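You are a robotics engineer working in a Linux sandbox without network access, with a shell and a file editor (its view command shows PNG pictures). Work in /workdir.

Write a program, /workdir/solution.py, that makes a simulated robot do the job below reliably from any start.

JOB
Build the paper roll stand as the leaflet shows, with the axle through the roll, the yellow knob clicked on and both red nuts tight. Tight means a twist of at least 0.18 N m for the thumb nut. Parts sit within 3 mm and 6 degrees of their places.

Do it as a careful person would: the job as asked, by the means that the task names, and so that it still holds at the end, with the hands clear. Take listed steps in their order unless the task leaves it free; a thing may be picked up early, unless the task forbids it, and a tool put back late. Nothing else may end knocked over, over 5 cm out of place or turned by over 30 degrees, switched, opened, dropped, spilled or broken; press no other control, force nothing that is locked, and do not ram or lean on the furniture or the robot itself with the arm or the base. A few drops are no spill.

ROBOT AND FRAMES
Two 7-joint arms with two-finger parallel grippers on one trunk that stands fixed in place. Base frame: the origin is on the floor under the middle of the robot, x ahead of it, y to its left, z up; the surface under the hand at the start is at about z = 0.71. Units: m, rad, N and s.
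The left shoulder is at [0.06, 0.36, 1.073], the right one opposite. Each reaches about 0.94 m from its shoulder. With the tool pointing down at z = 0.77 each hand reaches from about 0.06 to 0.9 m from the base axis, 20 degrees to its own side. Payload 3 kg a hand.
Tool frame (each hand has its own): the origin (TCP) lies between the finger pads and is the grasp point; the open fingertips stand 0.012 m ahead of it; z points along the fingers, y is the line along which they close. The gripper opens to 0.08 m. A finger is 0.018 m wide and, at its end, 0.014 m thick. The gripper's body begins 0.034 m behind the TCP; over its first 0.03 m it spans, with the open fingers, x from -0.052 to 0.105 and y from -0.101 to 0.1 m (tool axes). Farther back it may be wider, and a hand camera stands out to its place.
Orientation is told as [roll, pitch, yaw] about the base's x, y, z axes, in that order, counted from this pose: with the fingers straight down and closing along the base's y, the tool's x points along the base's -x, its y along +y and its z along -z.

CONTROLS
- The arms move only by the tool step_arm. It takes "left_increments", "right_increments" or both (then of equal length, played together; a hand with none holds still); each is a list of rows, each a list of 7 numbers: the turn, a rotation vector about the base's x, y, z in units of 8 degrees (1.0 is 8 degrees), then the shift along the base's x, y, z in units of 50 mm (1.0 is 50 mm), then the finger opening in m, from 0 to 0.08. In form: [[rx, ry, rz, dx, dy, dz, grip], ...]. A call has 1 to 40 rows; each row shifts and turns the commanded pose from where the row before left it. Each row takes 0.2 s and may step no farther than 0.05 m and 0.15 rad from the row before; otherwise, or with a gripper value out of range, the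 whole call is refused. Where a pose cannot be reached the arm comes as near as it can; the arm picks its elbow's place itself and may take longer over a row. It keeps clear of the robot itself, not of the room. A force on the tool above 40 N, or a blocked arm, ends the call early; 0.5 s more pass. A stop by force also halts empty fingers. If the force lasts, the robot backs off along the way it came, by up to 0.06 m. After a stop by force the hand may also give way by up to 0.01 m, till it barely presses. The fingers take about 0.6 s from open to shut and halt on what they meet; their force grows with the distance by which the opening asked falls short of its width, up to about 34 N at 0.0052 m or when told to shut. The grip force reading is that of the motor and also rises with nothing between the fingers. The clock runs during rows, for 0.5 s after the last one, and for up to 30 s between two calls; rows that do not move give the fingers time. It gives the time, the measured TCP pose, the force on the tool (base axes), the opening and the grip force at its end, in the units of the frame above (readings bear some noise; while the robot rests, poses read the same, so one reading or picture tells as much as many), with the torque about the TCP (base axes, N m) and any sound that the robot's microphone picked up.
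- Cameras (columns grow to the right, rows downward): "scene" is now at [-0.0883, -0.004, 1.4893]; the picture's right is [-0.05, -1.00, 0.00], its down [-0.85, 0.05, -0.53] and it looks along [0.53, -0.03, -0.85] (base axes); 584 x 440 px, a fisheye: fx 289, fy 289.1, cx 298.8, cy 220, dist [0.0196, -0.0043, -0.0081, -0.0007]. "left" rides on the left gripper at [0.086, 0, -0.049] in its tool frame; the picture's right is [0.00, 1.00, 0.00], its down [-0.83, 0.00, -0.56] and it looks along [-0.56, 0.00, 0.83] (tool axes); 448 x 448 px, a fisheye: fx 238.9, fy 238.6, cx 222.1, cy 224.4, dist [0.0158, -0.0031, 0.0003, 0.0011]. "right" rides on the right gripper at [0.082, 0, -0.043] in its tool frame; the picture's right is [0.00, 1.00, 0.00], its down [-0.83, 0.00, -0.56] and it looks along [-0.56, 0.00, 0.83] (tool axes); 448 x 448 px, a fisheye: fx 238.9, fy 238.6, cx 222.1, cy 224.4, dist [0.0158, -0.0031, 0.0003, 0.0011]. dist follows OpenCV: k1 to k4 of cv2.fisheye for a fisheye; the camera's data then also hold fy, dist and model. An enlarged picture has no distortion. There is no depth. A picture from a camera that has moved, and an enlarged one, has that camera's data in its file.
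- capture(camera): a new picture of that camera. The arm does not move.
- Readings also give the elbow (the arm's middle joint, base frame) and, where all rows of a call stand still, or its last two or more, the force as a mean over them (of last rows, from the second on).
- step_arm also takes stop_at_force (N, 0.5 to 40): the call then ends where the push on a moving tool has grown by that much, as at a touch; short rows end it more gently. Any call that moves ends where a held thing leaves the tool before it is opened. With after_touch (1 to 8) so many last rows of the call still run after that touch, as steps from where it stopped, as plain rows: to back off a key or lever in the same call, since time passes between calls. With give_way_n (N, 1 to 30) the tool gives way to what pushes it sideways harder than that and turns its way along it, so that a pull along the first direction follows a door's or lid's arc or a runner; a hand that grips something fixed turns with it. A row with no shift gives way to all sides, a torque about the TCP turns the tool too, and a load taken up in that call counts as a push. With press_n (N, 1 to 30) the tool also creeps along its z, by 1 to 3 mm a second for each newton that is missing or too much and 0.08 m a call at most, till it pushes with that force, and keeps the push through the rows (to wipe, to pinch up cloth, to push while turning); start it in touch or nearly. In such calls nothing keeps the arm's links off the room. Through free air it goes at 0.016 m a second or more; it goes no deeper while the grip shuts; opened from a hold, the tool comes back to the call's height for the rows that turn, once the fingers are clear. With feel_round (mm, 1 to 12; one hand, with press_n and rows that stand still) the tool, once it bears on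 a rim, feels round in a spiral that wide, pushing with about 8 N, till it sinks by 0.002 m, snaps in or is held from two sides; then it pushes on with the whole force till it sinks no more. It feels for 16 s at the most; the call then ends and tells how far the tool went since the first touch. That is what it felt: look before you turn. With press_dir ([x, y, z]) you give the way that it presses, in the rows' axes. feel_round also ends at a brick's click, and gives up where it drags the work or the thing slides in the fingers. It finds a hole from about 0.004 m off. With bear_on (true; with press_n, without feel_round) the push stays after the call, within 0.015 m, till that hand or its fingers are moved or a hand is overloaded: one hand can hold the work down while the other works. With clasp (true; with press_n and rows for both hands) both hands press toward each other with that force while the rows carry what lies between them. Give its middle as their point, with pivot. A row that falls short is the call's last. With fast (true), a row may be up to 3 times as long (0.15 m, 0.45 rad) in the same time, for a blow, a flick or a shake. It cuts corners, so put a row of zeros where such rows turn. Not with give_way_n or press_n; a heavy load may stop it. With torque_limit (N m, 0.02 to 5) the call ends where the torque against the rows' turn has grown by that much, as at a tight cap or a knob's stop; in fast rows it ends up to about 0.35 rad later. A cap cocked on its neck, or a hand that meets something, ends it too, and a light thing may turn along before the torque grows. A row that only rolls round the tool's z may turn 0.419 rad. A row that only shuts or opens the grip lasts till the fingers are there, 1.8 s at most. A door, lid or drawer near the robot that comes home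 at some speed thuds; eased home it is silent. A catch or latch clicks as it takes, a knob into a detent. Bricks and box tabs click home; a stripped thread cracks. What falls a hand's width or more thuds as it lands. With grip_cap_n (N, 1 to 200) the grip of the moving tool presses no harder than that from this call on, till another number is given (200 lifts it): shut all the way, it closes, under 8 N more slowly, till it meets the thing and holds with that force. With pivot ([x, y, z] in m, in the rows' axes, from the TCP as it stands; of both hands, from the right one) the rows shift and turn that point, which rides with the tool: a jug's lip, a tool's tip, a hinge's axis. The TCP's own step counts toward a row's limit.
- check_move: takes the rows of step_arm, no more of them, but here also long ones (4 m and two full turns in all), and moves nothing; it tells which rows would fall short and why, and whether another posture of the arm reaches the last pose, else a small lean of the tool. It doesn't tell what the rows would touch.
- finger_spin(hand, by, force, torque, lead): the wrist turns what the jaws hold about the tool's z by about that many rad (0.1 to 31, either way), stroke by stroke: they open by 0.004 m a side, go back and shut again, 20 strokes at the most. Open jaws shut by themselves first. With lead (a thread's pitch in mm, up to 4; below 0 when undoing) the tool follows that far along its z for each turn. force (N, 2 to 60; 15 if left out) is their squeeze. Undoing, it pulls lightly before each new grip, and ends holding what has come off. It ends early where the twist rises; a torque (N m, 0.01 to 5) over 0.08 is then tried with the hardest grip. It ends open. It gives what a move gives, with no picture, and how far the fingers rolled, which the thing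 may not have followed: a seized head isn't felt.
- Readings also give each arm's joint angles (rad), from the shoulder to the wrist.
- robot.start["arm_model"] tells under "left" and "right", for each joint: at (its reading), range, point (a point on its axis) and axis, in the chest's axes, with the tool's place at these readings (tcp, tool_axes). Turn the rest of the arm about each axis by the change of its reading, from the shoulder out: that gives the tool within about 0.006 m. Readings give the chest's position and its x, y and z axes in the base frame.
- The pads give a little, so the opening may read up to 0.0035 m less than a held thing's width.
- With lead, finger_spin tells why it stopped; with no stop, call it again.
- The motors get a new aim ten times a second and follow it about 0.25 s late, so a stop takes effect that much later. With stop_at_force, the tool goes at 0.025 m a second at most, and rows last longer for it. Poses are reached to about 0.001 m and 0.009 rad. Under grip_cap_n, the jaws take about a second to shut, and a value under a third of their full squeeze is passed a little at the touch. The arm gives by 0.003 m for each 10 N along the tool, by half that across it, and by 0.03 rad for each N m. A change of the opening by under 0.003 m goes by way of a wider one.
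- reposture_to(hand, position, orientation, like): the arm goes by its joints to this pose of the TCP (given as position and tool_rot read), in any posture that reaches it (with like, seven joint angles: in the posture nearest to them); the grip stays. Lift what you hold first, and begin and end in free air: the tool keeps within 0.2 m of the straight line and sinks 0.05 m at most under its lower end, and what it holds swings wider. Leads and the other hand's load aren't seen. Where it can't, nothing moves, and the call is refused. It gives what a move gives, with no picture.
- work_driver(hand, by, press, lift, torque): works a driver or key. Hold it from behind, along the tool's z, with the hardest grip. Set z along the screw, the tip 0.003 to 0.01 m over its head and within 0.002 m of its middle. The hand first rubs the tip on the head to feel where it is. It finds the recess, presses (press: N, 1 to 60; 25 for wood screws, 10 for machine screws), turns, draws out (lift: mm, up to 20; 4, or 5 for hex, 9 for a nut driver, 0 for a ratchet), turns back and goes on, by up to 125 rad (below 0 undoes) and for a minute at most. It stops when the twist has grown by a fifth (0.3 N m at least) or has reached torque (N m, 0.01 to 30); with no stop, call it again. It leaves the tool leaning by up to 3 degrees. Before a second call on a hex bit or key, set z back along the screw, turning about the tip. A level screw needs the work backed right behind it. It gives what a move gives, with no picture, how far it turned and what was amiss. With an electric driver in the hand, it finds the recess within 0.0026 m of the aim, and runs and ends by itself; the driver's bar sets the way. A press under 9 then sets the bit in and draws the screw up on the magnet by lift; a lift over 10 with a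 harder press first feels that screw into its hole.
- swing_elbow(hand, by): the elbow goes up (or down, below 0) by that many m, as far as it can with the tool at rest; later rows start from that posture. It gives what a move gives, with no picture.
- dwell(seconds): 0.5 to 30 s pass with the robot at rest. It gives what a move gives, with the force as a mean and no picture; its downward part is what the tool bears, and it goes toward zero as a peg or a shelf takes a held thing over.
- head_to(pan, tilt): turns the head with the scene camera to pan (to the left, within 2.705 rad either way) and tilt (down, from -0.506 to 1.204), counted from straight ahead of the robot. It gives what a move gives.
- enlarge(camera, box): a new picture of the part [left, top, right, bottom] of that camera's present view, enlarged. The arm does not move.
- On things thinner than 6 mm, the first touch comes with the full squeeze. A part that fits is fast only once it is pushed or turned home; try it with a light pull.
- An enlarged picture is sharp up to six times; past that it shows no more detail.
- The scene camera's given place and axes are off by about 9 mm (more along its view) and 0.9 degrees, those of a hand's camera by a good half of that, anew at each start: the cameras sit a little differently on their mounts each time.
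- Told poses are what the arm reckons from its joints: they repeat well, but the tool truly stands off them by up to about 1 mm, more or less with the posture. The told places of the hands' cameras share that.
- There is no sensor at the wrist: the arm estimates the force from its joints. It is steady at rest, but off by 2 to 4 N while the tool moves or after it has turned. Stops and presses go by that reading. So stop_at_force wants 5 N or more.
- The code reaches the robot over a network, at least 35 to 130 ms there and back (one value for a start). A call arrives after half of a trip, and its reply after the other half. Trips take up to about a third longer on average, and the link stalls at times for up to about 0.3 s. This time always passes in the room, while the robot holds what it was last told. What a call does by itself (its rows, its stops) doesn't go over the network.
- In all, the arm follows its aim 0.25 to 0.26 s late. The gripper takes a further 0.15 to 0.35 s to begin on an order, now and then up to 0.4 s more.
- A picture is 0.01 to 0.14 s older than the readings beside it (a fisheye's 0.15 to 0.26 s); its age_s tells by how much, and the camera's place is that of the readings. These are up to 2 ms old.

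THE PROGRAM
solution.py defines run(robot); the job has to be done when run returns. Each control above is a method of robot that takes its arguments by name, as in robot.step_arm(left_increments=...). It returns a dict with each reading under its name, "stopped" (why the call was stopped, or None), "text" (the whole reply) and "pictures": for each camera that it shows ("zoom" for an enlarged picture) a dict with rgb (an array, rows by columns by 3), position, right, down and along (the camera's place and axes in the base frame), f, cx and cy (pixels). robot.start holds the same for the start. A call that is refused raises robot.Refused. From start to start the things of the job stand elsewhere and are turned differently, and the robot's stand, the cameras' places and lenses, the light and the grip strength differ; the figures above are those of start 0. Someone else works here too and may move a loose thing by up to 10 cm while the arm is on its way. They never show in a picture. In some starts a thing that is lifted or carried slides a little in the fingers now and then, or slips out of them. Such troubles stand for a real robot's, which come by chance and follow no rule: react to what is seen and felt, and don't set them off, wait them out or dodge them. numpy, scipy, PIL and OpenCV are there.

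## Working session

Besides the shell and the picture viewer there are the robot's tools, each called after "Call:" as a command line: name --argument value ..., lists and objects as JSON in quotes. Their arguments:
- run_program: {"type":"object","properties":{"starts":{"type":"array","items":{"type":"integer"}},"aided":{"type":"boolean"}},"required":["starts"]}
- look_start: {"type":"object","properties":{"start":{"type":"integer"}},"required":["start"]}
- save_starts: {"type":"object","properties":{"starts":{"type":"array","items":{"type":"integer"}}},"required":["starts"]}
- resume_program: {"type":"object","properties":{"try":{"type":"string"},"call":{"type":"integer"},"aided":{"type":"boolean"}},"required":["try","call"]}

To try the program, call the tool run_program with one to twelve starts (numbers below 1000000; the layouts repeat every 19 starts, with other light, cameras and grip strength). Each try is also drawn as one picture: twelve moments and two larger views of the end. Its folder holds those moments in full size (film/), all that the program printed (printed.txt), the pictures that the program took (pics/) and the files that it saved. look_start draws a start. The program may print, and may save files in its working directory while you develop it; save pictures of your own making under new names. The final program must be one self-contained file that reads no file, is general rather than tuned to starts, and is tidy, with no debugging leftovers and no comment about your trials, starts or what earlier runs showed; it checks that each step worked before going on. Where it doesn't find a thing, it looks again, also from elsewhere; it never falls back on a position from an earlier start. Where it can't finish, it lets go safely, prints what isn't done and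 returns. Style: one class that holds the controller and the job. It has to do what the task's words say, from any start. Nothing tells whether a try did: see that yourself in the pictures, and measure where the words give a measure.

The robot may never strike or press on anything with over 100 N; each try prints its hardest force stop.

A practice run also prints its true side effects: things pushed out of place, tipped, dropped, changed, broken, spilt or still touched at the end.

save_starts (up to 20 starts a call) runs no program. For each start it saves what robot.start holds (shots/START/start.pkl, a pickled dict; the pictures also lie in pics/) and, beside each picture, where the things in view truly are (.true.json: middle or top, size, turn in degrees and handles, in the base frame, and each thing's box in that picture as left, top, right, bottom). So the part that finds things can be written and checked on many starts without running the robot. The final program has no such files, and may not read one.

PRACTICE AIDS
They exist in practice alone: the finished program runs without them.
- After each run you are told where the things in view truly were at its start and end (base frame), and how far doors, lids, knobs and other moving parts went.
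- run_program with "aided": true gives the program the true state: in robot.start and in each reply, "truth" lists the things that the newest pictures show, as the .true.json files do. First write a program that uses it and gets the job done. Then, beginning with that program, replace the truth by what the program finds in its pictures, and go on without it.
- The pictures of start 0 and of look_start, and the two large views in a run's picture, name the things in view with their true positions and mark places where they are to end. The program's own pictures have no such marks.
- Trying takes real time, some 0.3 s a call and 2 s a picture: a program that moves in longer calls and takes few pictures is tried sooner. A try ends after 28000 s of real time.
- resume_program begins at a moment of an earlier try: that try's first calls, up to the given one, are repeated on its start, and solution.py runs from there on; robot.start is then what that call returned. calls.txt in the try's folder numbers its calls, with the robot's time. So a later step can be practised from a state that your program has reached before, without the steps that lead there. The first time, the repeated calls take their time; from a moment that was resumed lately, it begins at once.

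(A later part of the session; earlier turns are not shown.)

View /workdir/tmp/s0.png

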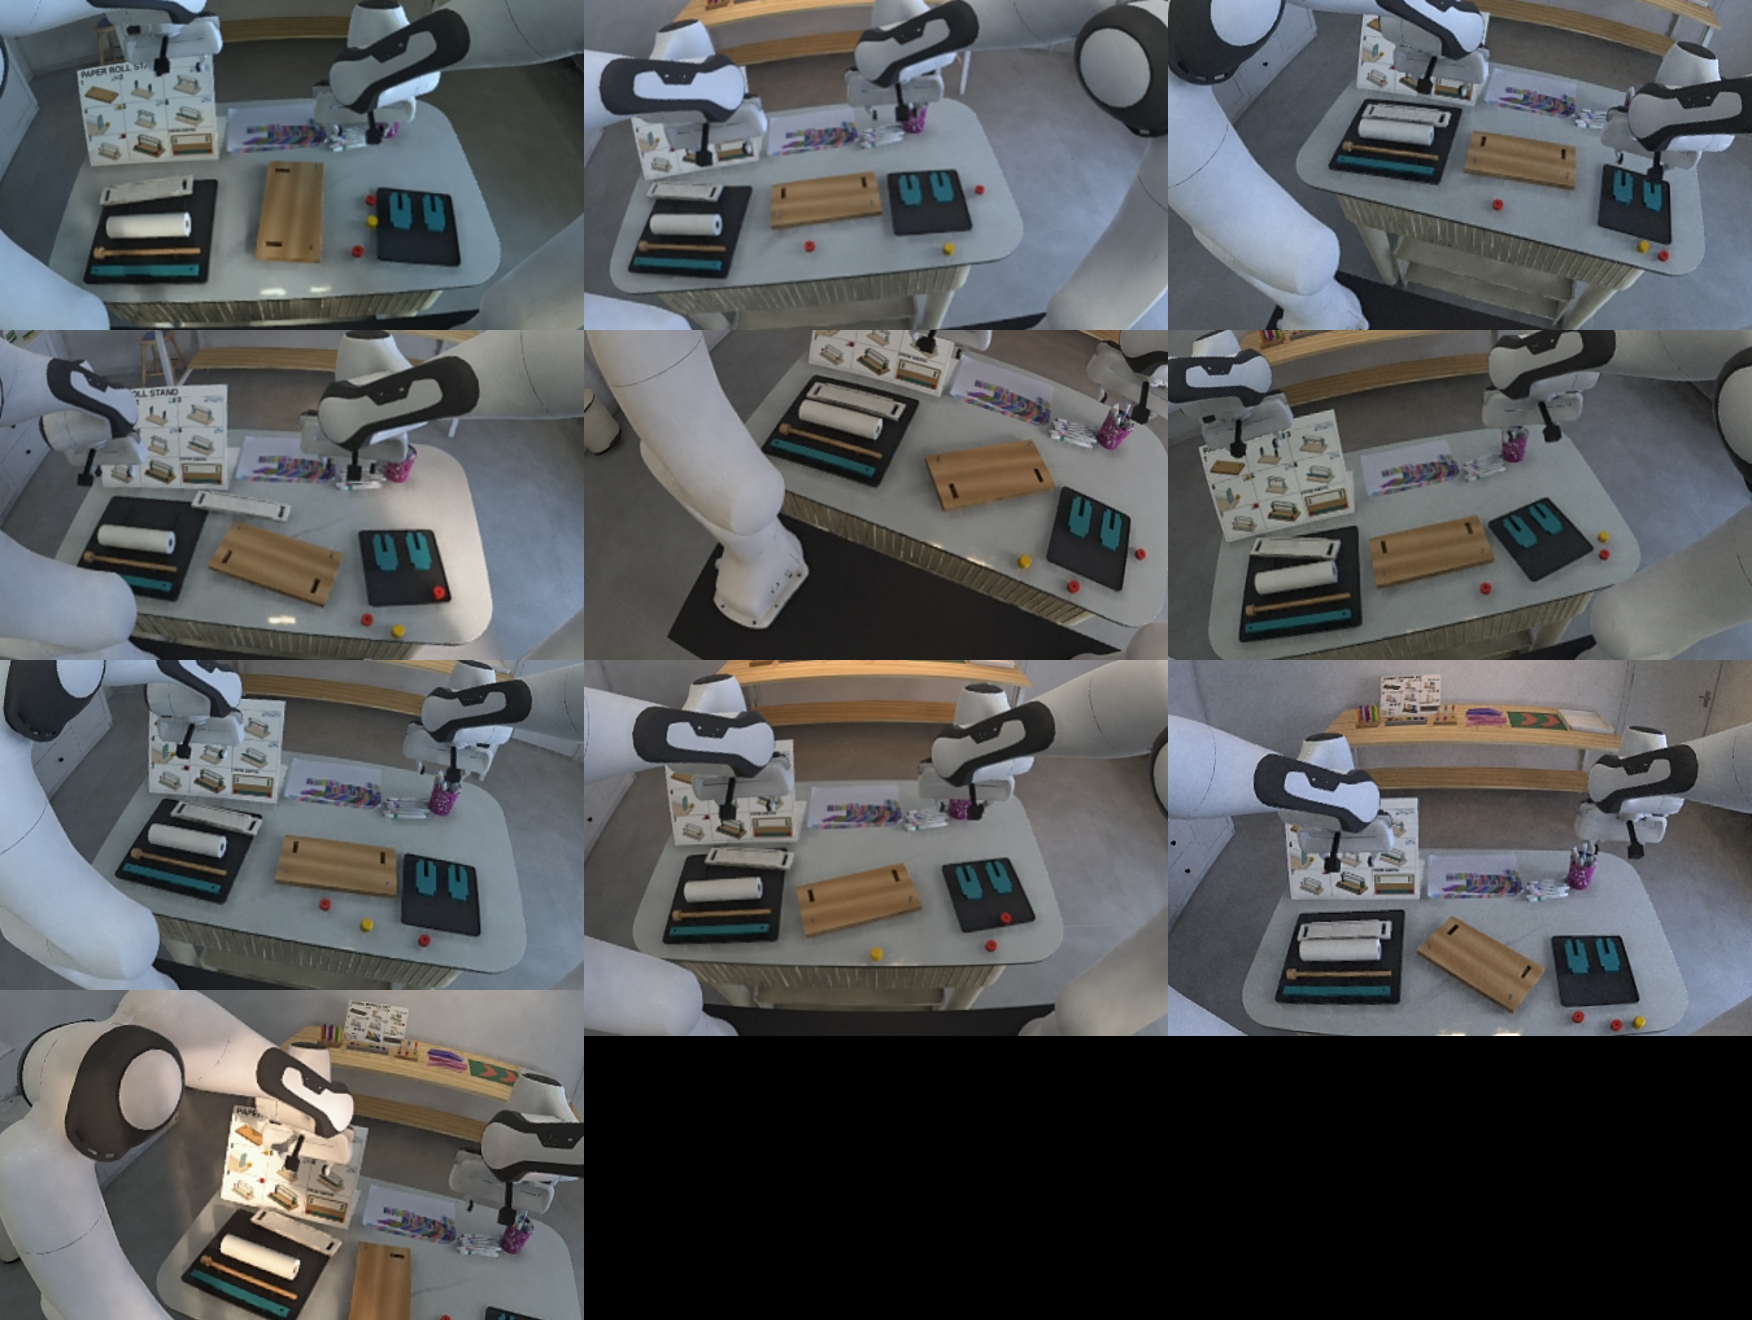

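View /workdir/tmp/s1.png

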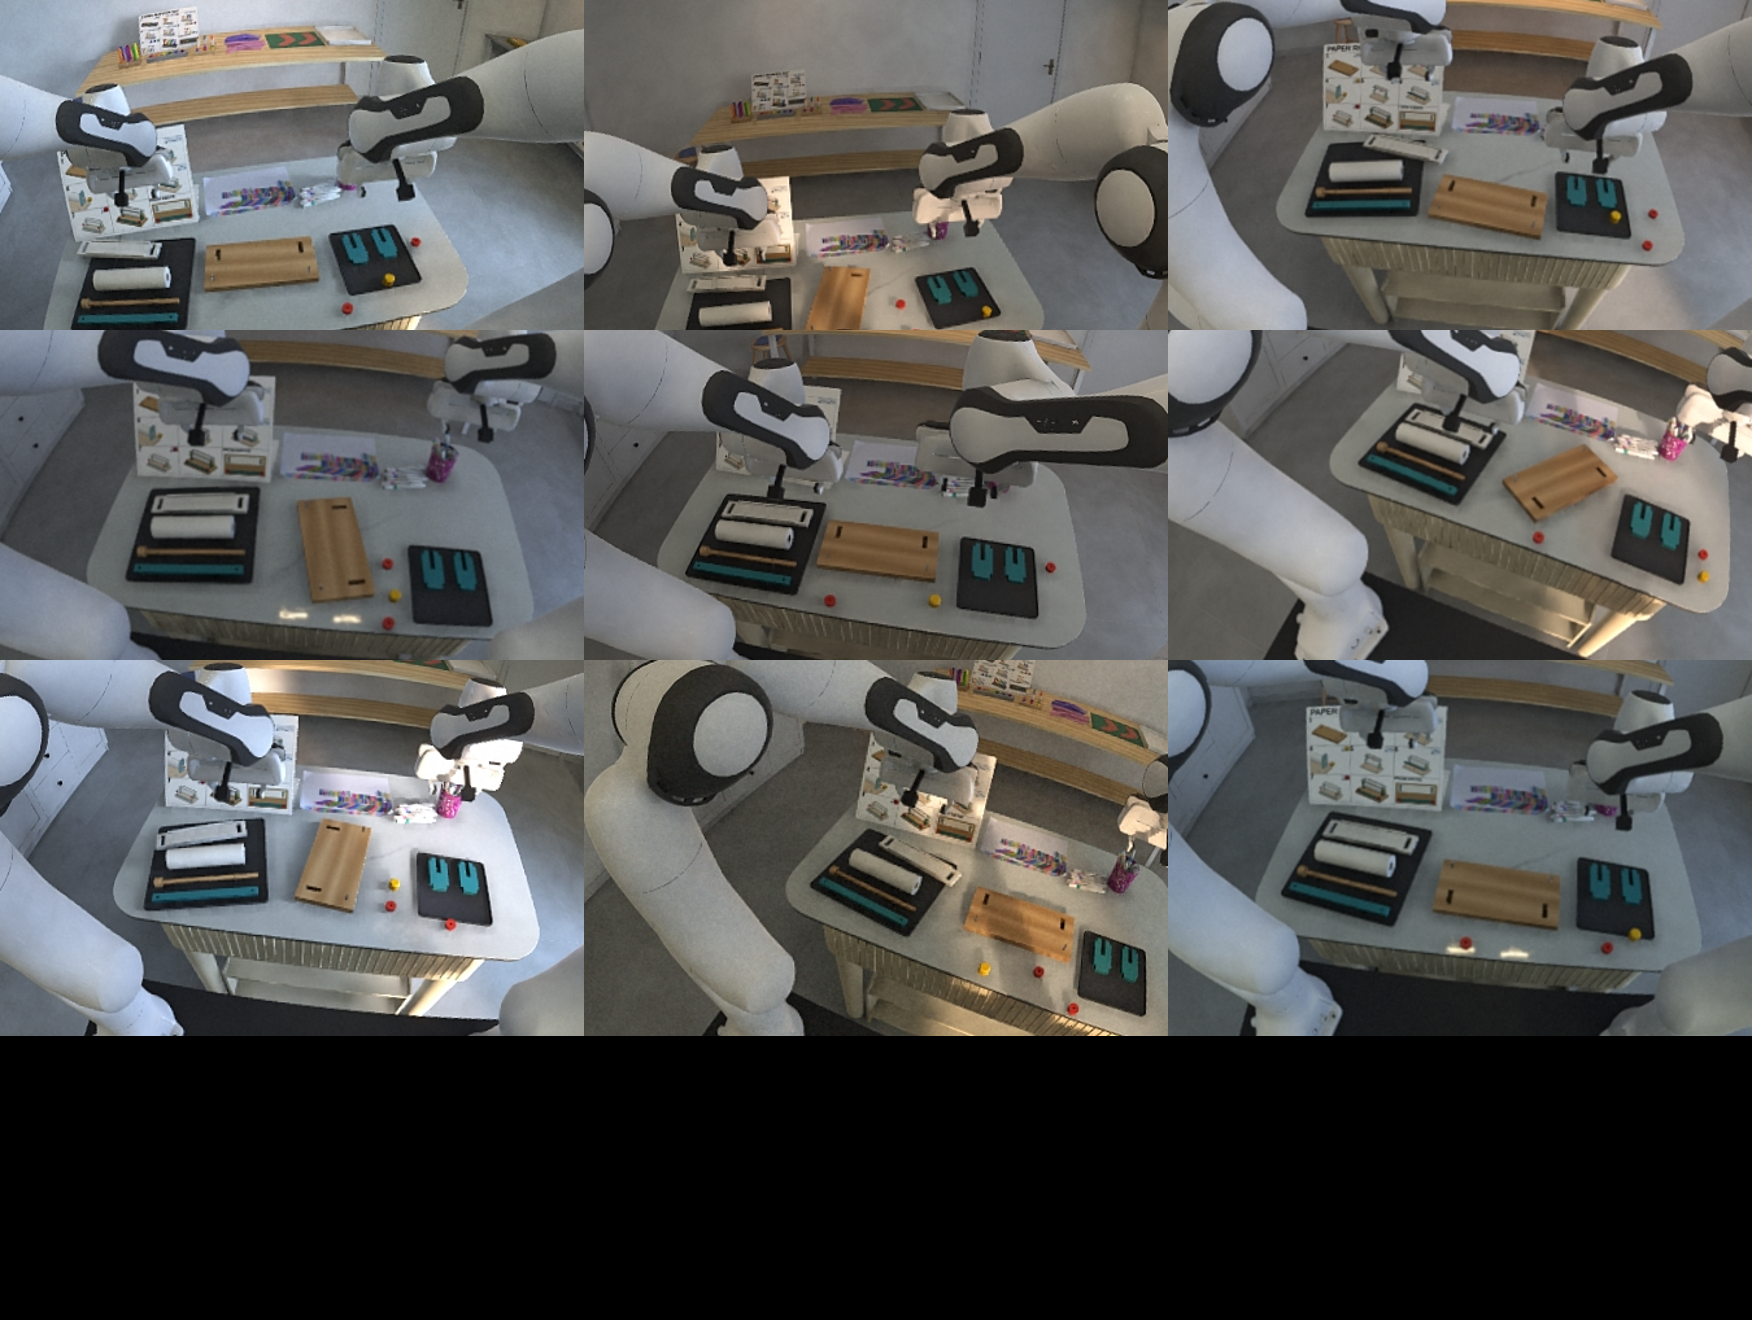

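```bash
cd /workdir; cat > lib0.py <<'E'
import numpy as np, pickle, cv2
from scipy.spatial.transform import Rotation as Rot
R0=np.diag([-1.,1,-1])
def Rz(a): return Rot.from_euler('z',a).as_matrix()
def Ry(a): return Rot.from_euler('y',a).as_matrix()
def Rx(a): return Rot.from_euler('x',a).as_matrix()
D=np.pi/180
def project(c,P):
    P=np.atleast_2d(P); A=np.array([c['right'],c['down'],c['along']]); q=(P-np.array(c['position']))@A.T
    if 'dist' in c:
        r=np.hypot(q[:,0],q[:,1]); t=np.arctan2(r,q[:,2]); k=c['dist']
        s=t*(1+k[0]*t**2+k[1]*t**4+k[2]*t**6+k[3]*t**8)/np.maximum(r,1e-9)
    else: s=1/q[:,2]
    return np.stack([c['cx']+c['f']*s*q[:,0],c['cy']+c.get('fy',c['f'])*s*q[:,1]],1)
class H:
    def __init__(s,robot):
        s.r=robot; s.last=robot.start; s.grip={'left':.08,'right':.08}; s.mount={}; s.lens={}; s.log=[]
    def pose(s,h):
        return np.array(s.last[h+'_position']),Rot.from_euler('xyz',s.last[h+'_tool_rot']).as_matrix()@R0
    def rows(s,h,p,R,grip=None,v=0.04,w=0.12):
        p0,Q=s.pose(h)
        if grip is not None: s.grip[h]=grip
        dp=np.array(p)-p0; dr=Rot.from_matrix(R@Q.T).as_rotvec()
        n=int(max(1,np.ceil(np.linalg.norm(dp)/v),np.ceil(np.linalg.norm(dr)/w)))
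        return [[*(dr/n/(8*D)),*(dp/n/.05),s.grip[h]]]*n
    def go(s,h,p,R,grip=None,v=0.04,w=0.12,**k):
        rows=s.rows(h,p,R,grip,v,w)
        for i in range(0,len(rows),40):
            s.last=s.r.step_arm(**{h+'_increments':[list(map(float,x)) for x in rows[i:i+40]]},**k)
            if s.last['stopped']: print('STOP',s.last['stopped']); break
        return s.last
    def cap(s,h,tag=''):
        c=s.r.capture(camera=h)['pictures'][h]; s.cam=c; s.log.append((tag,h,s.pose(h) if h!='scene' else None,c)); return c
    def zoom(s,h,P,rad,tag=''):
        c=s.cam
        u=project(c,P)[0]; r=max(37,c['f']*rad/np.linalg.norm(P-np.array(c['position'])))
        u=np.clip(u,r,447-r)
        z=s.r.enlarge(camera=h,box=[int(u[0]-r),int(u[1]-r),int(u[0]+r),int(u[1]+r)])['pictures']['zoom']
        s.log.append((tag,h,s.pose(h),z)); return z
    def aim(s,h,P,dist,yaw=0,tilt=0):
        "camera looks at P from dist; tilt=0: straight down"
        R=Rz(yaw*D)@Ry((34-tilt)*D)@R0
        al=R@np.array([-.56,0,.83]); p=np.array(P)-dist*al-R@np.array([.084,0,-.046])
        return s.go(h,p,R)
E
cat > solution.py <<'E'
import sys; sys.path.insert(0,'/workdir')
import numpy as np, pickle, time
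exec(open('/workdir/lib0.py').read())
def run(robot):
    s=H(robot)
    T={}
    for t in robot.start['truth']: T.setdefault(t['name'],[]).append(t)
    p,R=s.pose('left')
    t=time.time(); r=s.go('left',p+[-.1,.15,0],R); print(time.time()-t, r['text'], r.keys(), r['pictures'].keys())
    print(robot.check_move(right_increments=[[0,0,0,20,0,0,.08]]))
    b=np.array(T['roll stand board'][0]['centre']); b[2]=.73
    B=Rz(T['roll stand board'][0]['yaw']*D)
    for yaw,tilt in ((0,0),(80,30),(0,34)):
        s.aim('right',b,.3,yaw,tilt); s.cap('right','board'); s.zoom('right',b,.17,'board')
        for x in (-.12,.12):
            for y in (.03,-.055): s.zoom('right',b+B@[x,y,0],.04,'bd')
    f=np.array(T['forked side piece'][0]['centre'])
    for yaw,tilt in ((0,10),(70,40)):
        s.aim('right',f,.22,yaw,tilt); s.cap('right','fork'); s.zoom('right',f,.065,'fork')
        s.zoom('right',np.array(T['axle knob'][0]['centre']),.02,'knob')
        s.zoom('right',np.array(T['thumb nut'][1]['centre']),.02,'nut')
    s.go('right',[.45,-.3,1.0],R0)
    a=np.array(T['drawing paper roll'][0]['centre'])
    for yaw,tilt in ((0,20),(-70,45)):
        s.aim('left',a,.3,yaw,tilt); s.cap('left','tray'); s.zoom('left',a,.2,'tray')
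        for n in ('wooden axle','pen ledge','paper clamp bar','drawing paper roll'):
            c=np.array(T[n][0]['centre'])
            for y in (-.115,.115): s.zoom('left',c+[0,y,0],.04,n)
    pickle.dump(s.log,open('log.pkl','wb'))
E
```

```text
(no output)
```

Call:
run_program --starts '[0]' --aided true

```text
start 0: the program ran to its end; ended at 25 s after 56 calls; force stops 0; side effects: none; picture: runs/003_start0/film.png
truly, at the start (base frame, m): roll stand board middle [0.476, -0.011, 0.731], turned -7.0 degrees; forked side piece middle [0.452, -0.285, 0.72], turned -62.0 degrees; forked side piece middle [0.441, -0.374, 0.72], turned -62.0 degrees; wooden axle middle [0.359, 0.353, 0.729], turned 179.0 degrees; drawing paper roll middle [0.427, 0.353, 0.742], turned 179.0 degrees; pen ledge middle [0.556, 0.392, 0.729], turned 95.0 degrees; paper clamp bar middle [0.309, 0.355, 0.726], turned -91.0 degrees; thumb nut middle [0.34, -0.158, 0.718], turned 0.0 degrees; thumb nut middle [0.489, -0.214, 0.718], turned -143.0 degrees; axle knob middle [0.421, -0.204, 0.72], turned 9.0 degrees; pine green marker cap middle [0.737, -0.291, 0.826], turned -74.0 degrees; small black parts tray middle [0.408, -0.324, 0.715], turned -99.0 degrees; emerald green marker cap middle [0.683, -0.147, 0.716], turned -77.0 degrees; salmon marker cap middle [0.749, -0.28, 0.829], turned -101.0 degrees; rose pink marker cap middle [0.697, -0.139, 0.716], turned -79.0 degrees; yellow marker cap middle [0.762, -0.272, 0.825], turned -96.0 degrees
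truly, at the end (base frame, m): roll stand board middle [0.476, -0.011, 0.731], turned -7.0 degrees; forked side piece middle [0.452, -0.285, 0.72], turned -62.0 degrees; forked side piece middle [0.441, -0.374, 0.72], turned -62.0 degrees; wooden axle middle [0.359, 0.353, 0.729], turned 179.0 degrees; drawing paper roll middle [0.427, 0.353, 0.742], turned 179.0 degrees; pen ledge middle [0.556, 0.392, 0.729], turned 95.0 degrees; paper clamp bar middle [0.309, 0.355, 0.726], turned -91.0 degrees; thumb nut middle [0.34, -0.158, 0.718], turned 0.0 degrees; thumb nut middle [0.489, -0.214, 0.718], turned -143.0 degrees; axle knob middle [0.421, -0.204, 0.72], turned 9.0 degrees; large black parts tray middle [0.433, 0.353, 0.719], turned -91.0 degrees; small black parts tray middle [0.408, -0.324, 0.715], turned -99.0 degrees; pine green marker cap middle [0.737, -0.291, 0.826], turned -74.0 degrees; lilac marker cap middle [0.735, -0.331, 0.82], turned 26.0 degrees; salmon marker cap middle [0.749, -0.28, 0.829], turned -101.0 degrees; mint green marker cap middle [0.749, -0.323, 0.823], turned 41.0 degrees
the arm is stretched; short by 0.657 m and 0.0 rad; no clear posture reaches the last pose from here)', 'truth': [{'name': 'roll stand board', 'centre': [0.476, -0.011, 0.731], 'size': [0.3, 0.15, 0.042], 'yaw': -7.0, 'tilt': 0, 'foot_top_z': [0.71, 0.752]}, {'name': 'forked side piece', 'centre': [0.452, -0.285, 0.72], 'size': [0.012, 0.054, 0.109], 'yaw': -62.0, 'tilt': 90, 'foot_top_z': [0.714, 0.726]}, {'name': 'forked side piece', 'centre': [0.441, -0.374, 0.72], 'size': [0.012, 0.054, 0.109], 'yaw': -62.0, 'tilt': 90, 'foot_top_z': [0.714, 0.726]}, {'name': 'wooden axle', 'centre': [0.359, 0.353, 0.729], 'size': [0.028, 0.028, 0.281], 'yaw': 179.0, 'tilt':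 90, 'foot_top_z': [0.713, 0.745]}, {'name': 'drawing paper roll', 'centre': [0.427, 0.353, 0.742], 'size': [0.056, 0.056, 0.21], 'yaw': 179.0, 'tilt': 90, 'foot_top_z': [0.712, 0.772]}, {'name': 'pen ledge', 'centre': [0.556, 0.392, 0.729], 'size': [0.27, 0.058, 0.016], 'yaw': 95.0, 'tilt': 0, 'foot_top_z': [0.721, 0.737]}, {'name': 'paper clamp bar', 'centre': [0.309, 0.355, 0.726], 'size': [0.28, 0.022, 0.01], 'yaw': -91.0, 'tilt': 0, 'foot_top_z': [0.721, 0.731]}, {'name': 'thumb nut', 'centre': [0.34, -0.158, 0.718], 'size': [0.028, 0.028, 0.016], 'yaw': 0.0, 'tilt': 0, 'foot_top_z': [0.71, 0.726]}, {'name': 'thumb nut', 'centre': [0.489, -0.214, 0.718], 'size': [0.028, 0.028, 0.016], 'yaw': -143.0, 'tilt': 0, 'foot_top_z': [0.71, 0.726]}, {'name': 'axle knob', 'centre': [0.421, -0.204, 0.72], 'size': [0.028, 0.028, 0.021], 'yaw': 9.0, 'tilt': 0, 'foot_top_z': [0.71, 0.731]}, {'name': 'pine green marker cap', 'centre': [0.737, -0.291, 0.826], 'size': [0.012, 0.013, 0.03], 'yaw': -74.0, 'tilt': 21, 'foot_top_z': [0.81, 0.843]}, {'name': 'small black parts tray', 'centre': [0.408, -0.324, 0.715], 'size': [0.21, 0.22, 0.011], 'yaw': -99.0, 'tilt': 0, 'foot_top_z': [0.71, 0.721]}, {'name': 'emerald green marker cap', 'centre': [0.683, -0.147, 0.716], 'size': [0.012, 0.013, 0.03], 'yaw': -77.0, 'tilt': 90, 'foot_top_z': [0.71, 0.722]}, {'name': 'salmon marker cap', 'centre': [0.749, -0.28, 0.829], 'size': [0.012, 0.013, 0.03], 'yaw': -101.0, 'tilt': 16, 'foot_top_z': [0.813, 0.845]}, {'name': 'rose pink marker cap', 'centre': [0.697, -0.139, 0.716], 'size': [0.012, 0.013, 0.03], 'yaw': -79.0, 'tilt': 90, 'foot_top_z': [0.71, 0.722]}, {'name': 'yellow marker cap', 'centre': [0.762, -0.272, 0.825], 'size': [0.012, 0.013, 0.03], 'yaw': -96.0, 'tilt': 23, 'foot_top_z': [0.809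, 0.841]}], 'pictures': {}}
```

```bash
cd /workdir; cut -c1-1500 runs/003_start0/printed.txt | head -30; ls runs/003_start0 runs/003_start0/pics | tr '\n' ' '; cat > sheet.py <<'E'
import pickle,sys,numpy as np
from PIL import Image, ImageDraw
def sheet(ims,out,cols=4,size=448,labels=None,gain=1.0):
    rows=(len(ims)+cols-1)//cols
    S=Image.new('RGB',(cols*size,rows*size))
    for i,a in enumerate(ims):
        if not isinstance(a,Image.Image): a=Image.fromarray(np.clip(a*gain,0,255).astype(np.uint8))
        a=a.resize((size,size*a.size[1]//a.size[0]))
        ImageDraw.Draw(a).text((3,3),str(labels[i] if labels else i),fill=(255,255,0))
        S.paste(a,((i%cols)*size,(i//cols)*size))
    S.save(out)
E
python3 -c "
from sheet import *
L=pickle.load(open('runs/003_start0/log.pkl','rb'))
print(len(L))
sheet([l[3]['rgb'] for l in L[:12]],'tmp/a.png',gain=1.4)
sheet([l[3]['rgb'] for l in L[18:26]],'tmp/b.png',gain=1.4)
sheet([l[3]['rgb'] for l in L[27:36]+L[37:46:1]][:18],'tmp/c.png',gain=1.4,cols=5,size=380)
"
```

```text
1.044576644897461 time_s: 1.6
left_position: [0.5105, 0.3706, 1.0602]
left_tool_rot: [-0.002, -0.002, 0.0]
left_contact_force: [0.6, -0.3, 0.3]
left_wrist_torque: [0.11, -0.11, 0.06]
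left_opening: 0.08
left_grasp_force: 0.1
left_joint angles: [0.035, -0.279, -0.058, 2.405, -0.016, 1.014, -0.012]
left_elbow: [0.0521, 0.365, 1.3991]
right_position: [0.4931, -0.1584, 0.9591]
right_tool_rot: [0.0, -0.002, -0.002]
right_contact_force: [0.6, -1.6, 0.5]
right_wrist_torque: [0.25, 0.11, 0.09]
right_opening: 0.08
right_grasp_force: 0.0
right_joint angles: [0.304, -0.045, 0.133, 2.442, 0.009, 0.744, 0.431]
right_elbow: [0.121, -0.3291, 1.392]
left joints allow a turn about the tool's z of: [4.363, -2.094]
chest position: [0.0, -0.0, 1.073]
chest axes: [[1.0, 0.0001, -0.0002], [-0.0001, 1.0, 0.0002], [0.0002, -0.0002, 1.0]]
head pan, tilt: [-0.054, 1.009] dict_keys(['stopped', 'text', 'time_s', 'left_position', 'left_tool_rot', 'left_contact_force', 'left_wrist_torque', 'left_opening', 'left_grasp_force', 'left_joint angles', 'left_elbow', 'right_position', 'right_tool_rot', 'right_contact_force', 'right_wrist_torque', 'right_opening', 'right_grasp_force', 'right_joint angles', 'right_elbow', "left joints allow a turn about the tool's z of", 'chest position', 'chest axes', 'head pan, tilt', 'truth', 'pictures']) dict_keys([])
{'stopped': None, 'text': 'right hand would fall short: row 1 (row 1: the arm is stretched; short by 0.657 m and 0.0 rad; no clear posture reaches the last pose from here)', 'right hand would fall short': 'row 1 (row 1: the arm is stretched; short by 0.657 m and 0.0 rad; no clear posture reaches the last pose from here)', 'truth': [{'name': 'roll stand board', 'centre': [0.476, -0.011, 0.731], 'size': [0.3, 0.15, 0.042], 'yaw': -7.0, 'tilt': 0, 'foot_top_z': [0.71, 0.752]}, {'name': 'forked side piece', 'centre': [0.452, -0.285, 0.72], 'size': [0.012, 0.054, 0.109], 'yaw': -62.0, 'tilt': 90, 'foot_top_z': [0.714, 0.726]}, {'name': 'forked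 side piece', 'centre': [0.441, -0.374, 0.72], 'size': [0.012, 0.054, 0.109], 'yaw': -62.0, 'tilt': 90, 'foot_top_z': [0.714, 0.726]}, {'name': 'wooden axle', 'centre': [0.359, 0.353, 0.729], 'size': [0.028, 0.028, 0.281], 'yaw': 179.0, 'tilt': 90, 'foot_top_z': [0.713, 0.745]}, {'name': 'drawing paper roll', 'centre': [0.427, 0.353, 0.742], 'size': [0.056, 0.056, 0.21], 'yaw': 179.0, 'tilt': 90, 'foot_top_z': [0.712, 0.772]}, {'name': 'pen ledge', 'centre': [0.556, 0.392, 0.729], 'size': [0.27, 0.058, 0.016], 'yaw': 95.0, 'tilt': 0, 'foot_top_z': [0.721, 0.737]}, {'name': 'paper clamp bar', 'centre': [0.309, 0.355, 0.726], 'size': [0.28, 0.022, 0.01], 'yaw': -91.0, 'tilt': 0, 'foot_top_z': [0.721, 0.731]}, {'name': 'thumb nut', 'centre': [0.34, -0.158, 0.718], 'size': [0.028, 0.028, 0.016], 'yaw': 0.0, 'tilt': 0, 'foot_top_z': [0.71, 0.726]}
runs/003_start0: calls.txt film film.png log.pkl pics printed.txt solution.py  runs/003_start0/pics: 000_left.json 000_left.png 000_right.json 000_right.png 000_scene.json 000_scene.png 004_right.json 004_right.png 005_zoom.json 005_zoom.png 006_zoom.json 006_zoom.png 007_zoom.json 007_zoom.png 008_zoom.json 008_zoom.png 009_zoom.json 009_zoom.png 012_right.json 012_right.png 013_zoom.json 013_zoom.png 014_zoom.json 014_zoom.png 015_zoom.json 015_zoom.png 016_zoom.json 016_zoom.png 017_zoom.json 017_zoom.png 019_right.json 019_right.png 020_zoom.json 020_zoom.png 021_zoom.json 021_zoom.png 022_zoom.json 022_zoom.png 023_zoom.json 023_zoom.png 024_zoom.json 024_zoom.png 027_right.json 027_right.png 028_zoom.json 028_zoom.png 029_zoom.json 029_zoom.png 030_zoom.json 030_zoom.png 032_right.json 032_right.png 033_zoom.json 033_zoom.png 034_zoom.json 034_zoom.png 035_zoom.json 035_zoom.png 039_left.json 039_left.png 040_zoom.json 040_zoom.png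 041_zoom.json 041_zoom.png 042_zoom.json 042_zoom.png 043_zoom.json 043_zoom.png 044_zoom.json 044_zoom.png 045_zoom.json 045_zoom.png 046_zoom.json 046_zoom.png 047_zoom.json 047_zoom.png 048_zoom.json 048_zoom.png 050_left.json 050_left.png 051_zoom.json 051_zoom.png 052_zoom.json 052_zoom.png 054_zoom.json 054_zoom.png 055_zoom.json 055_zoom.png 056_zoom.json 056_zoom.png 057_zoom.json 057_zoom.png 058_zoom.json 058_zoom.png 059_zoom.json 059_zoom.png 060_zoom.json 060_zoom.png 46
```

View /workdir/tmp/a.png

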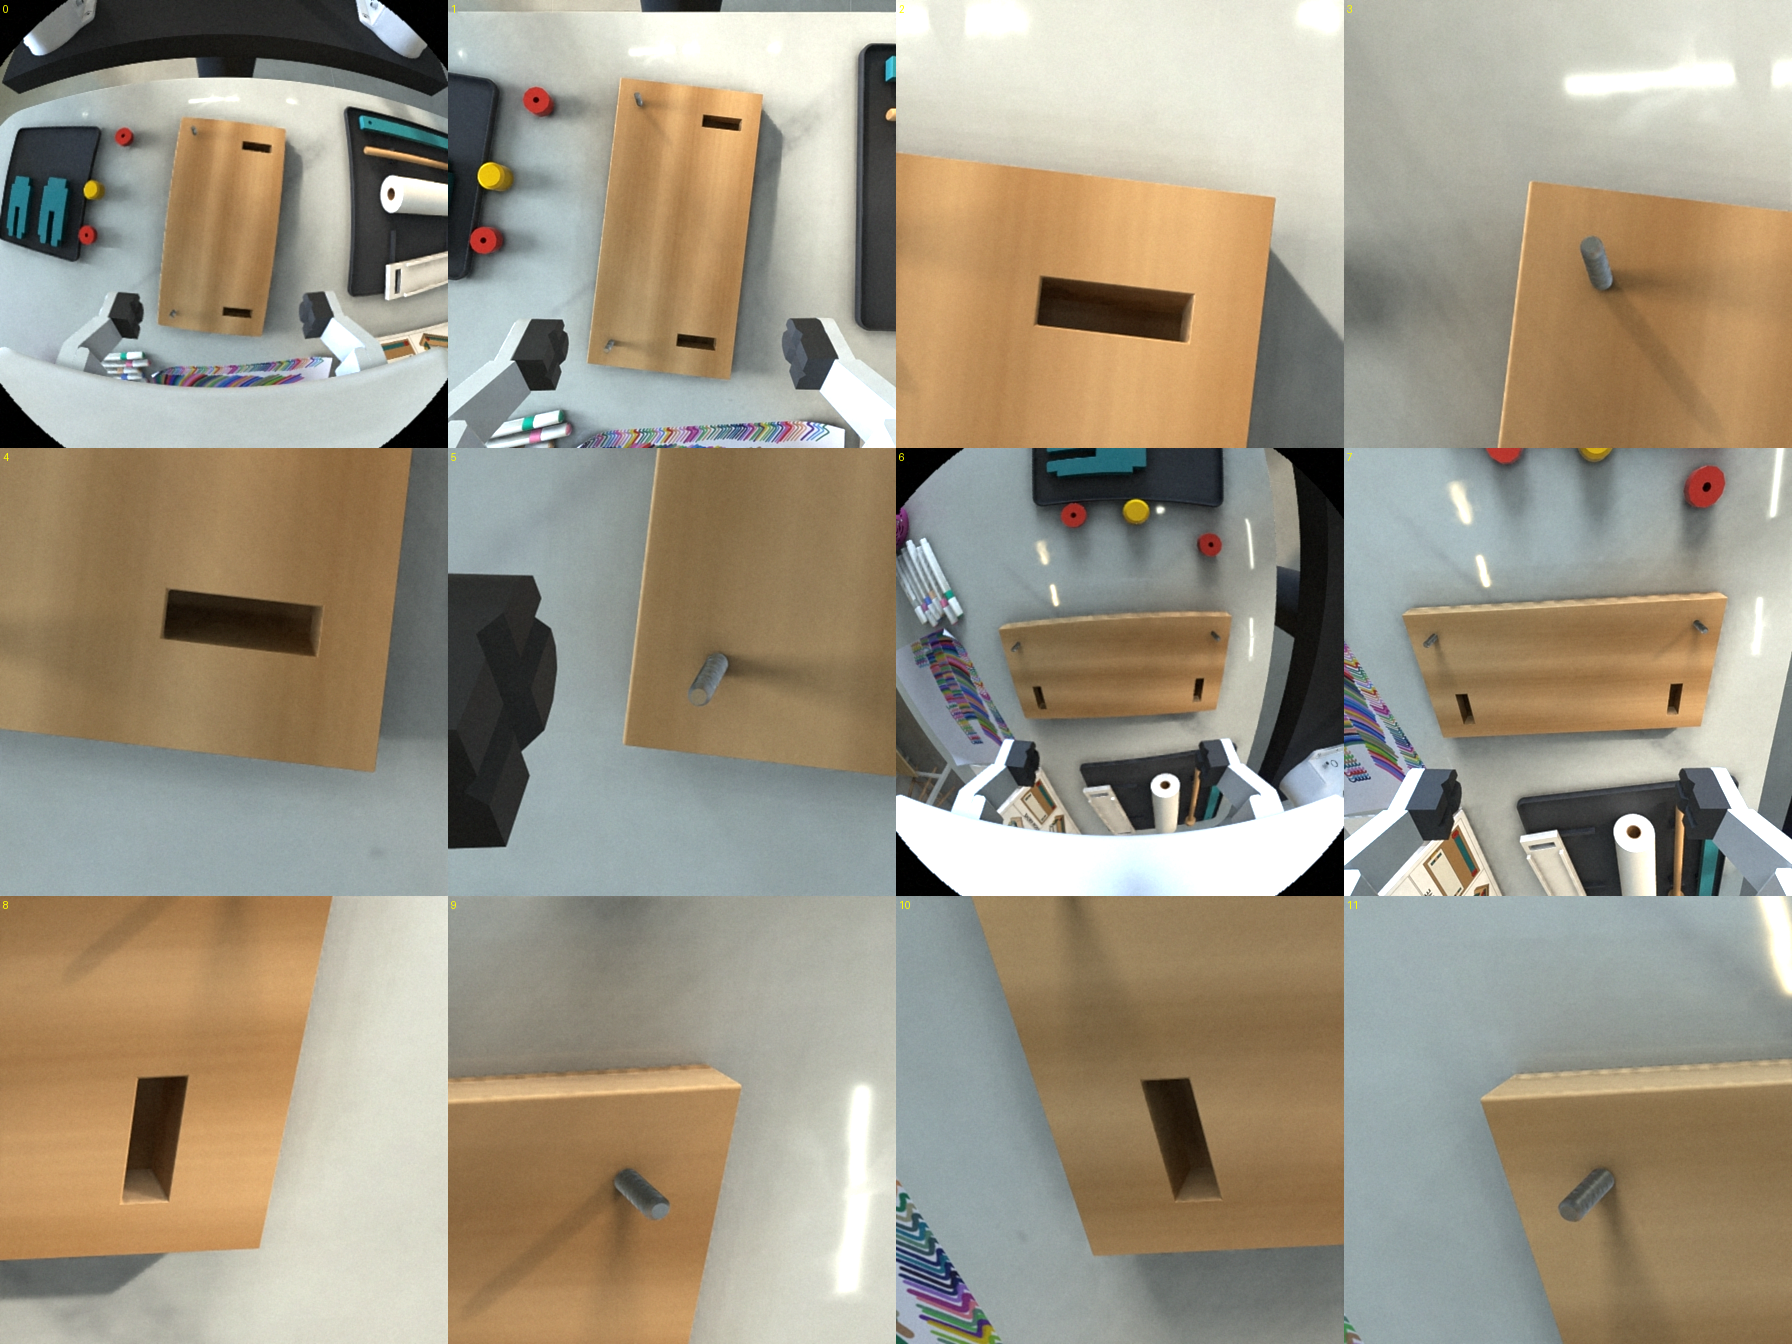

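View /workdir/tmp/b.png

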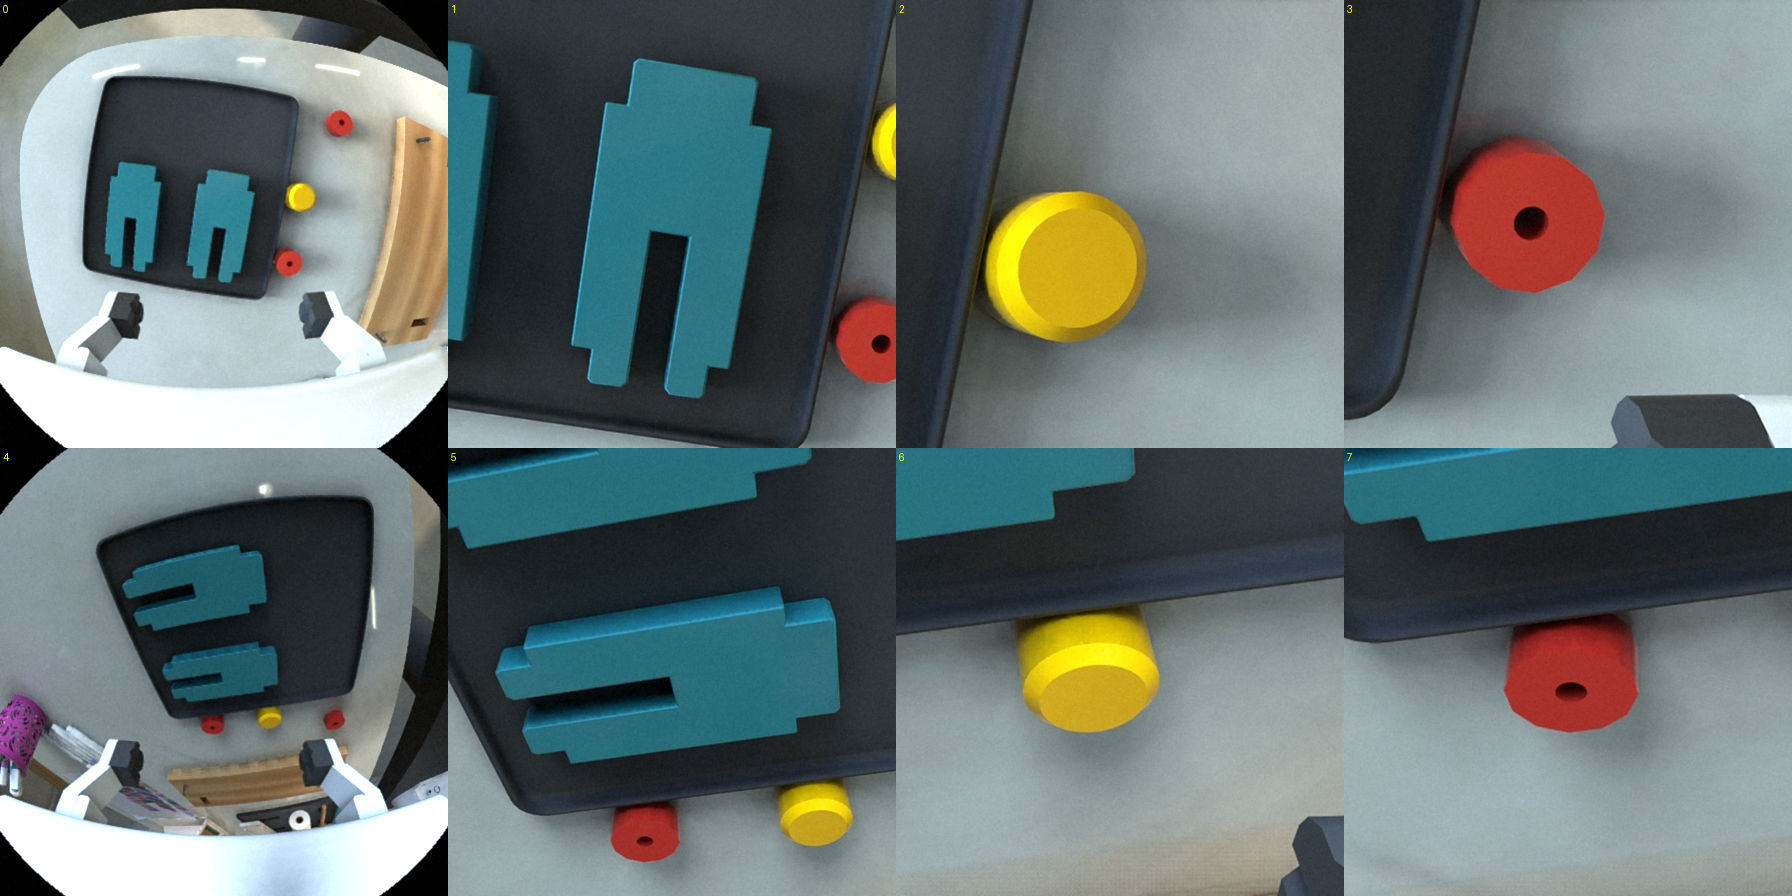

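View /workdir/tmp/c.png

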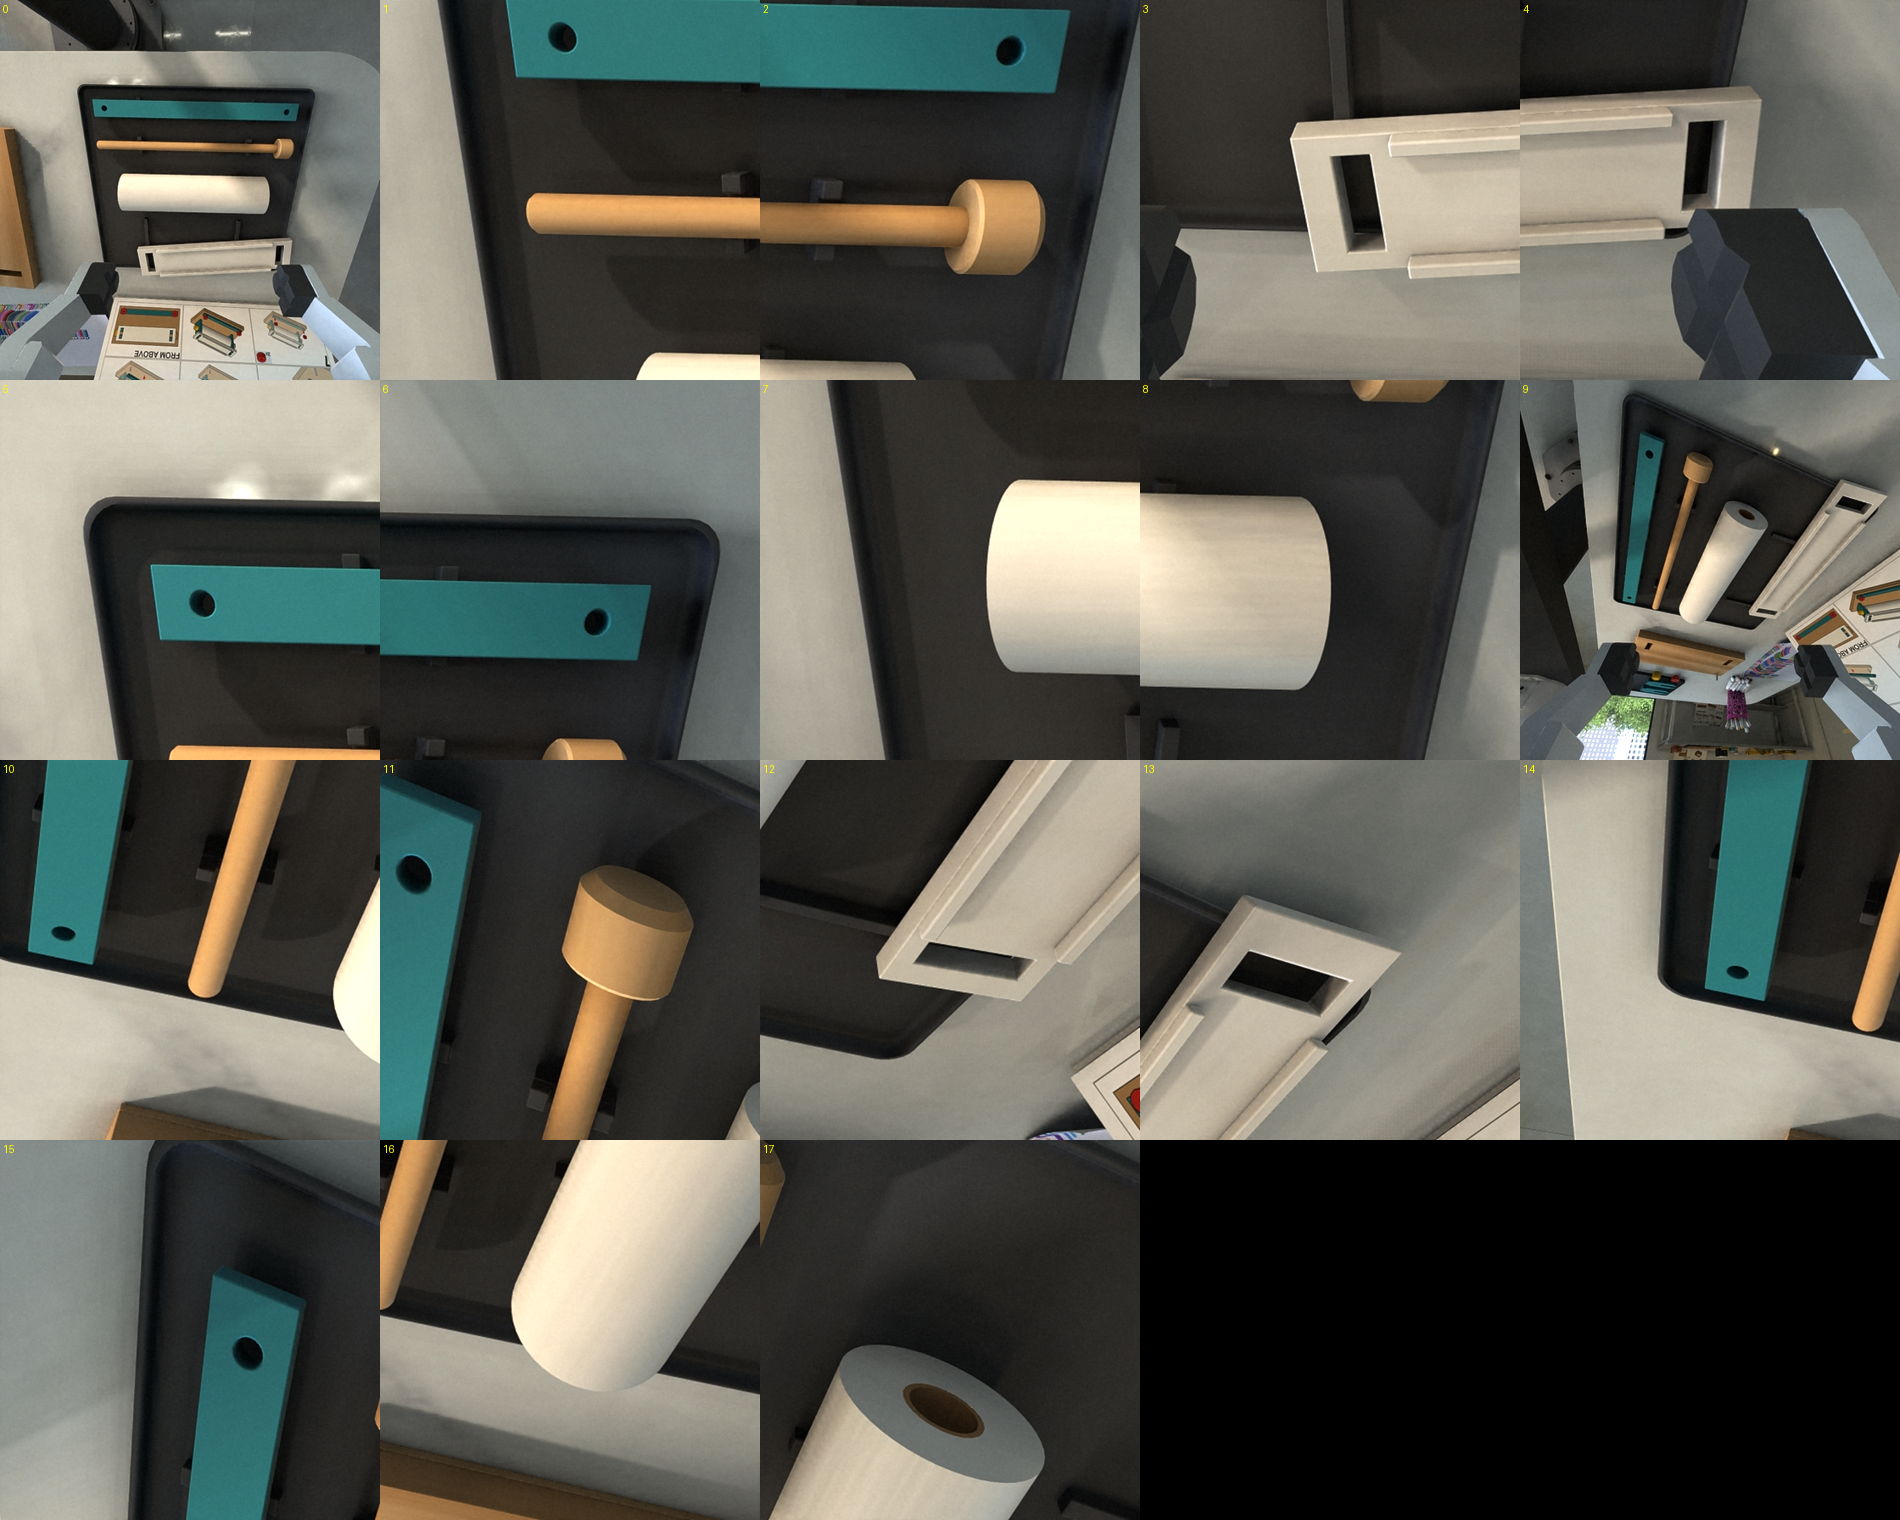

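```bash
cd /workdir; cat > solution.py <<'E'
import sys; sys.path.insert(0,'/workdir')
import numpy as np, pickle, time
exec(open('/workdir/lib0.py').read())
def run(robot):
    s=H(robot)
    # the left camera looks at the right hand
    s.go('right',[.45,-.15,.95],R0)
    R=Rz(-90*D)@Ry(-56*D)@R0
    s.go('left',[.45,.2,1.04],R)
    s.cap('left','hand'); s.zoom('left',np.array([.45,-.15,1.02]),.16,'side'); s.zoom('left',np.array([.45,-.15,.97]),.07,'side')
    s.go('right',[.45,-.15,.95],Rz(90*D)@R0)
    s.cap('left','hand'); s.zoom('left',np.array([.45,-.15,1.02]),.16,'front'); s.zoom('left',np.array([.45,-.15,.97]),.07,'front')
    s.go('right',[.45,-.08,.95],Rz(35*D)@R0)
    s.cap('left','hand'); s.zoom('left',np.array([.45,-.08,.96]),.05,'obl')
    s.go('right',[.45,-.08,.95],Rz(90*D)@R0,grip=0.0)
    s.cap('left','hand'); s.zoom('left',np.array([.45,-.08,.96]),.05,'shut'); print(s.last['text'])
    s.cap('right','own'); s.zoom('right',np.array([.45,-.08,.95]),.025,'own')
    s.go('right',[.45,-.08,.95],Rz(90*D)@R0,grip=0.03);s.go('right',[.45,-.08,.95],Rz(90*D)@R0,grip=0.03)
    s.cap('right','own'); s.zoom('right',np.array([.45,-.08,.95]),.035,'own')
    pickle.dump(s.log,open('log.pkl','wb'))
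E
```

```text
(no output)
```

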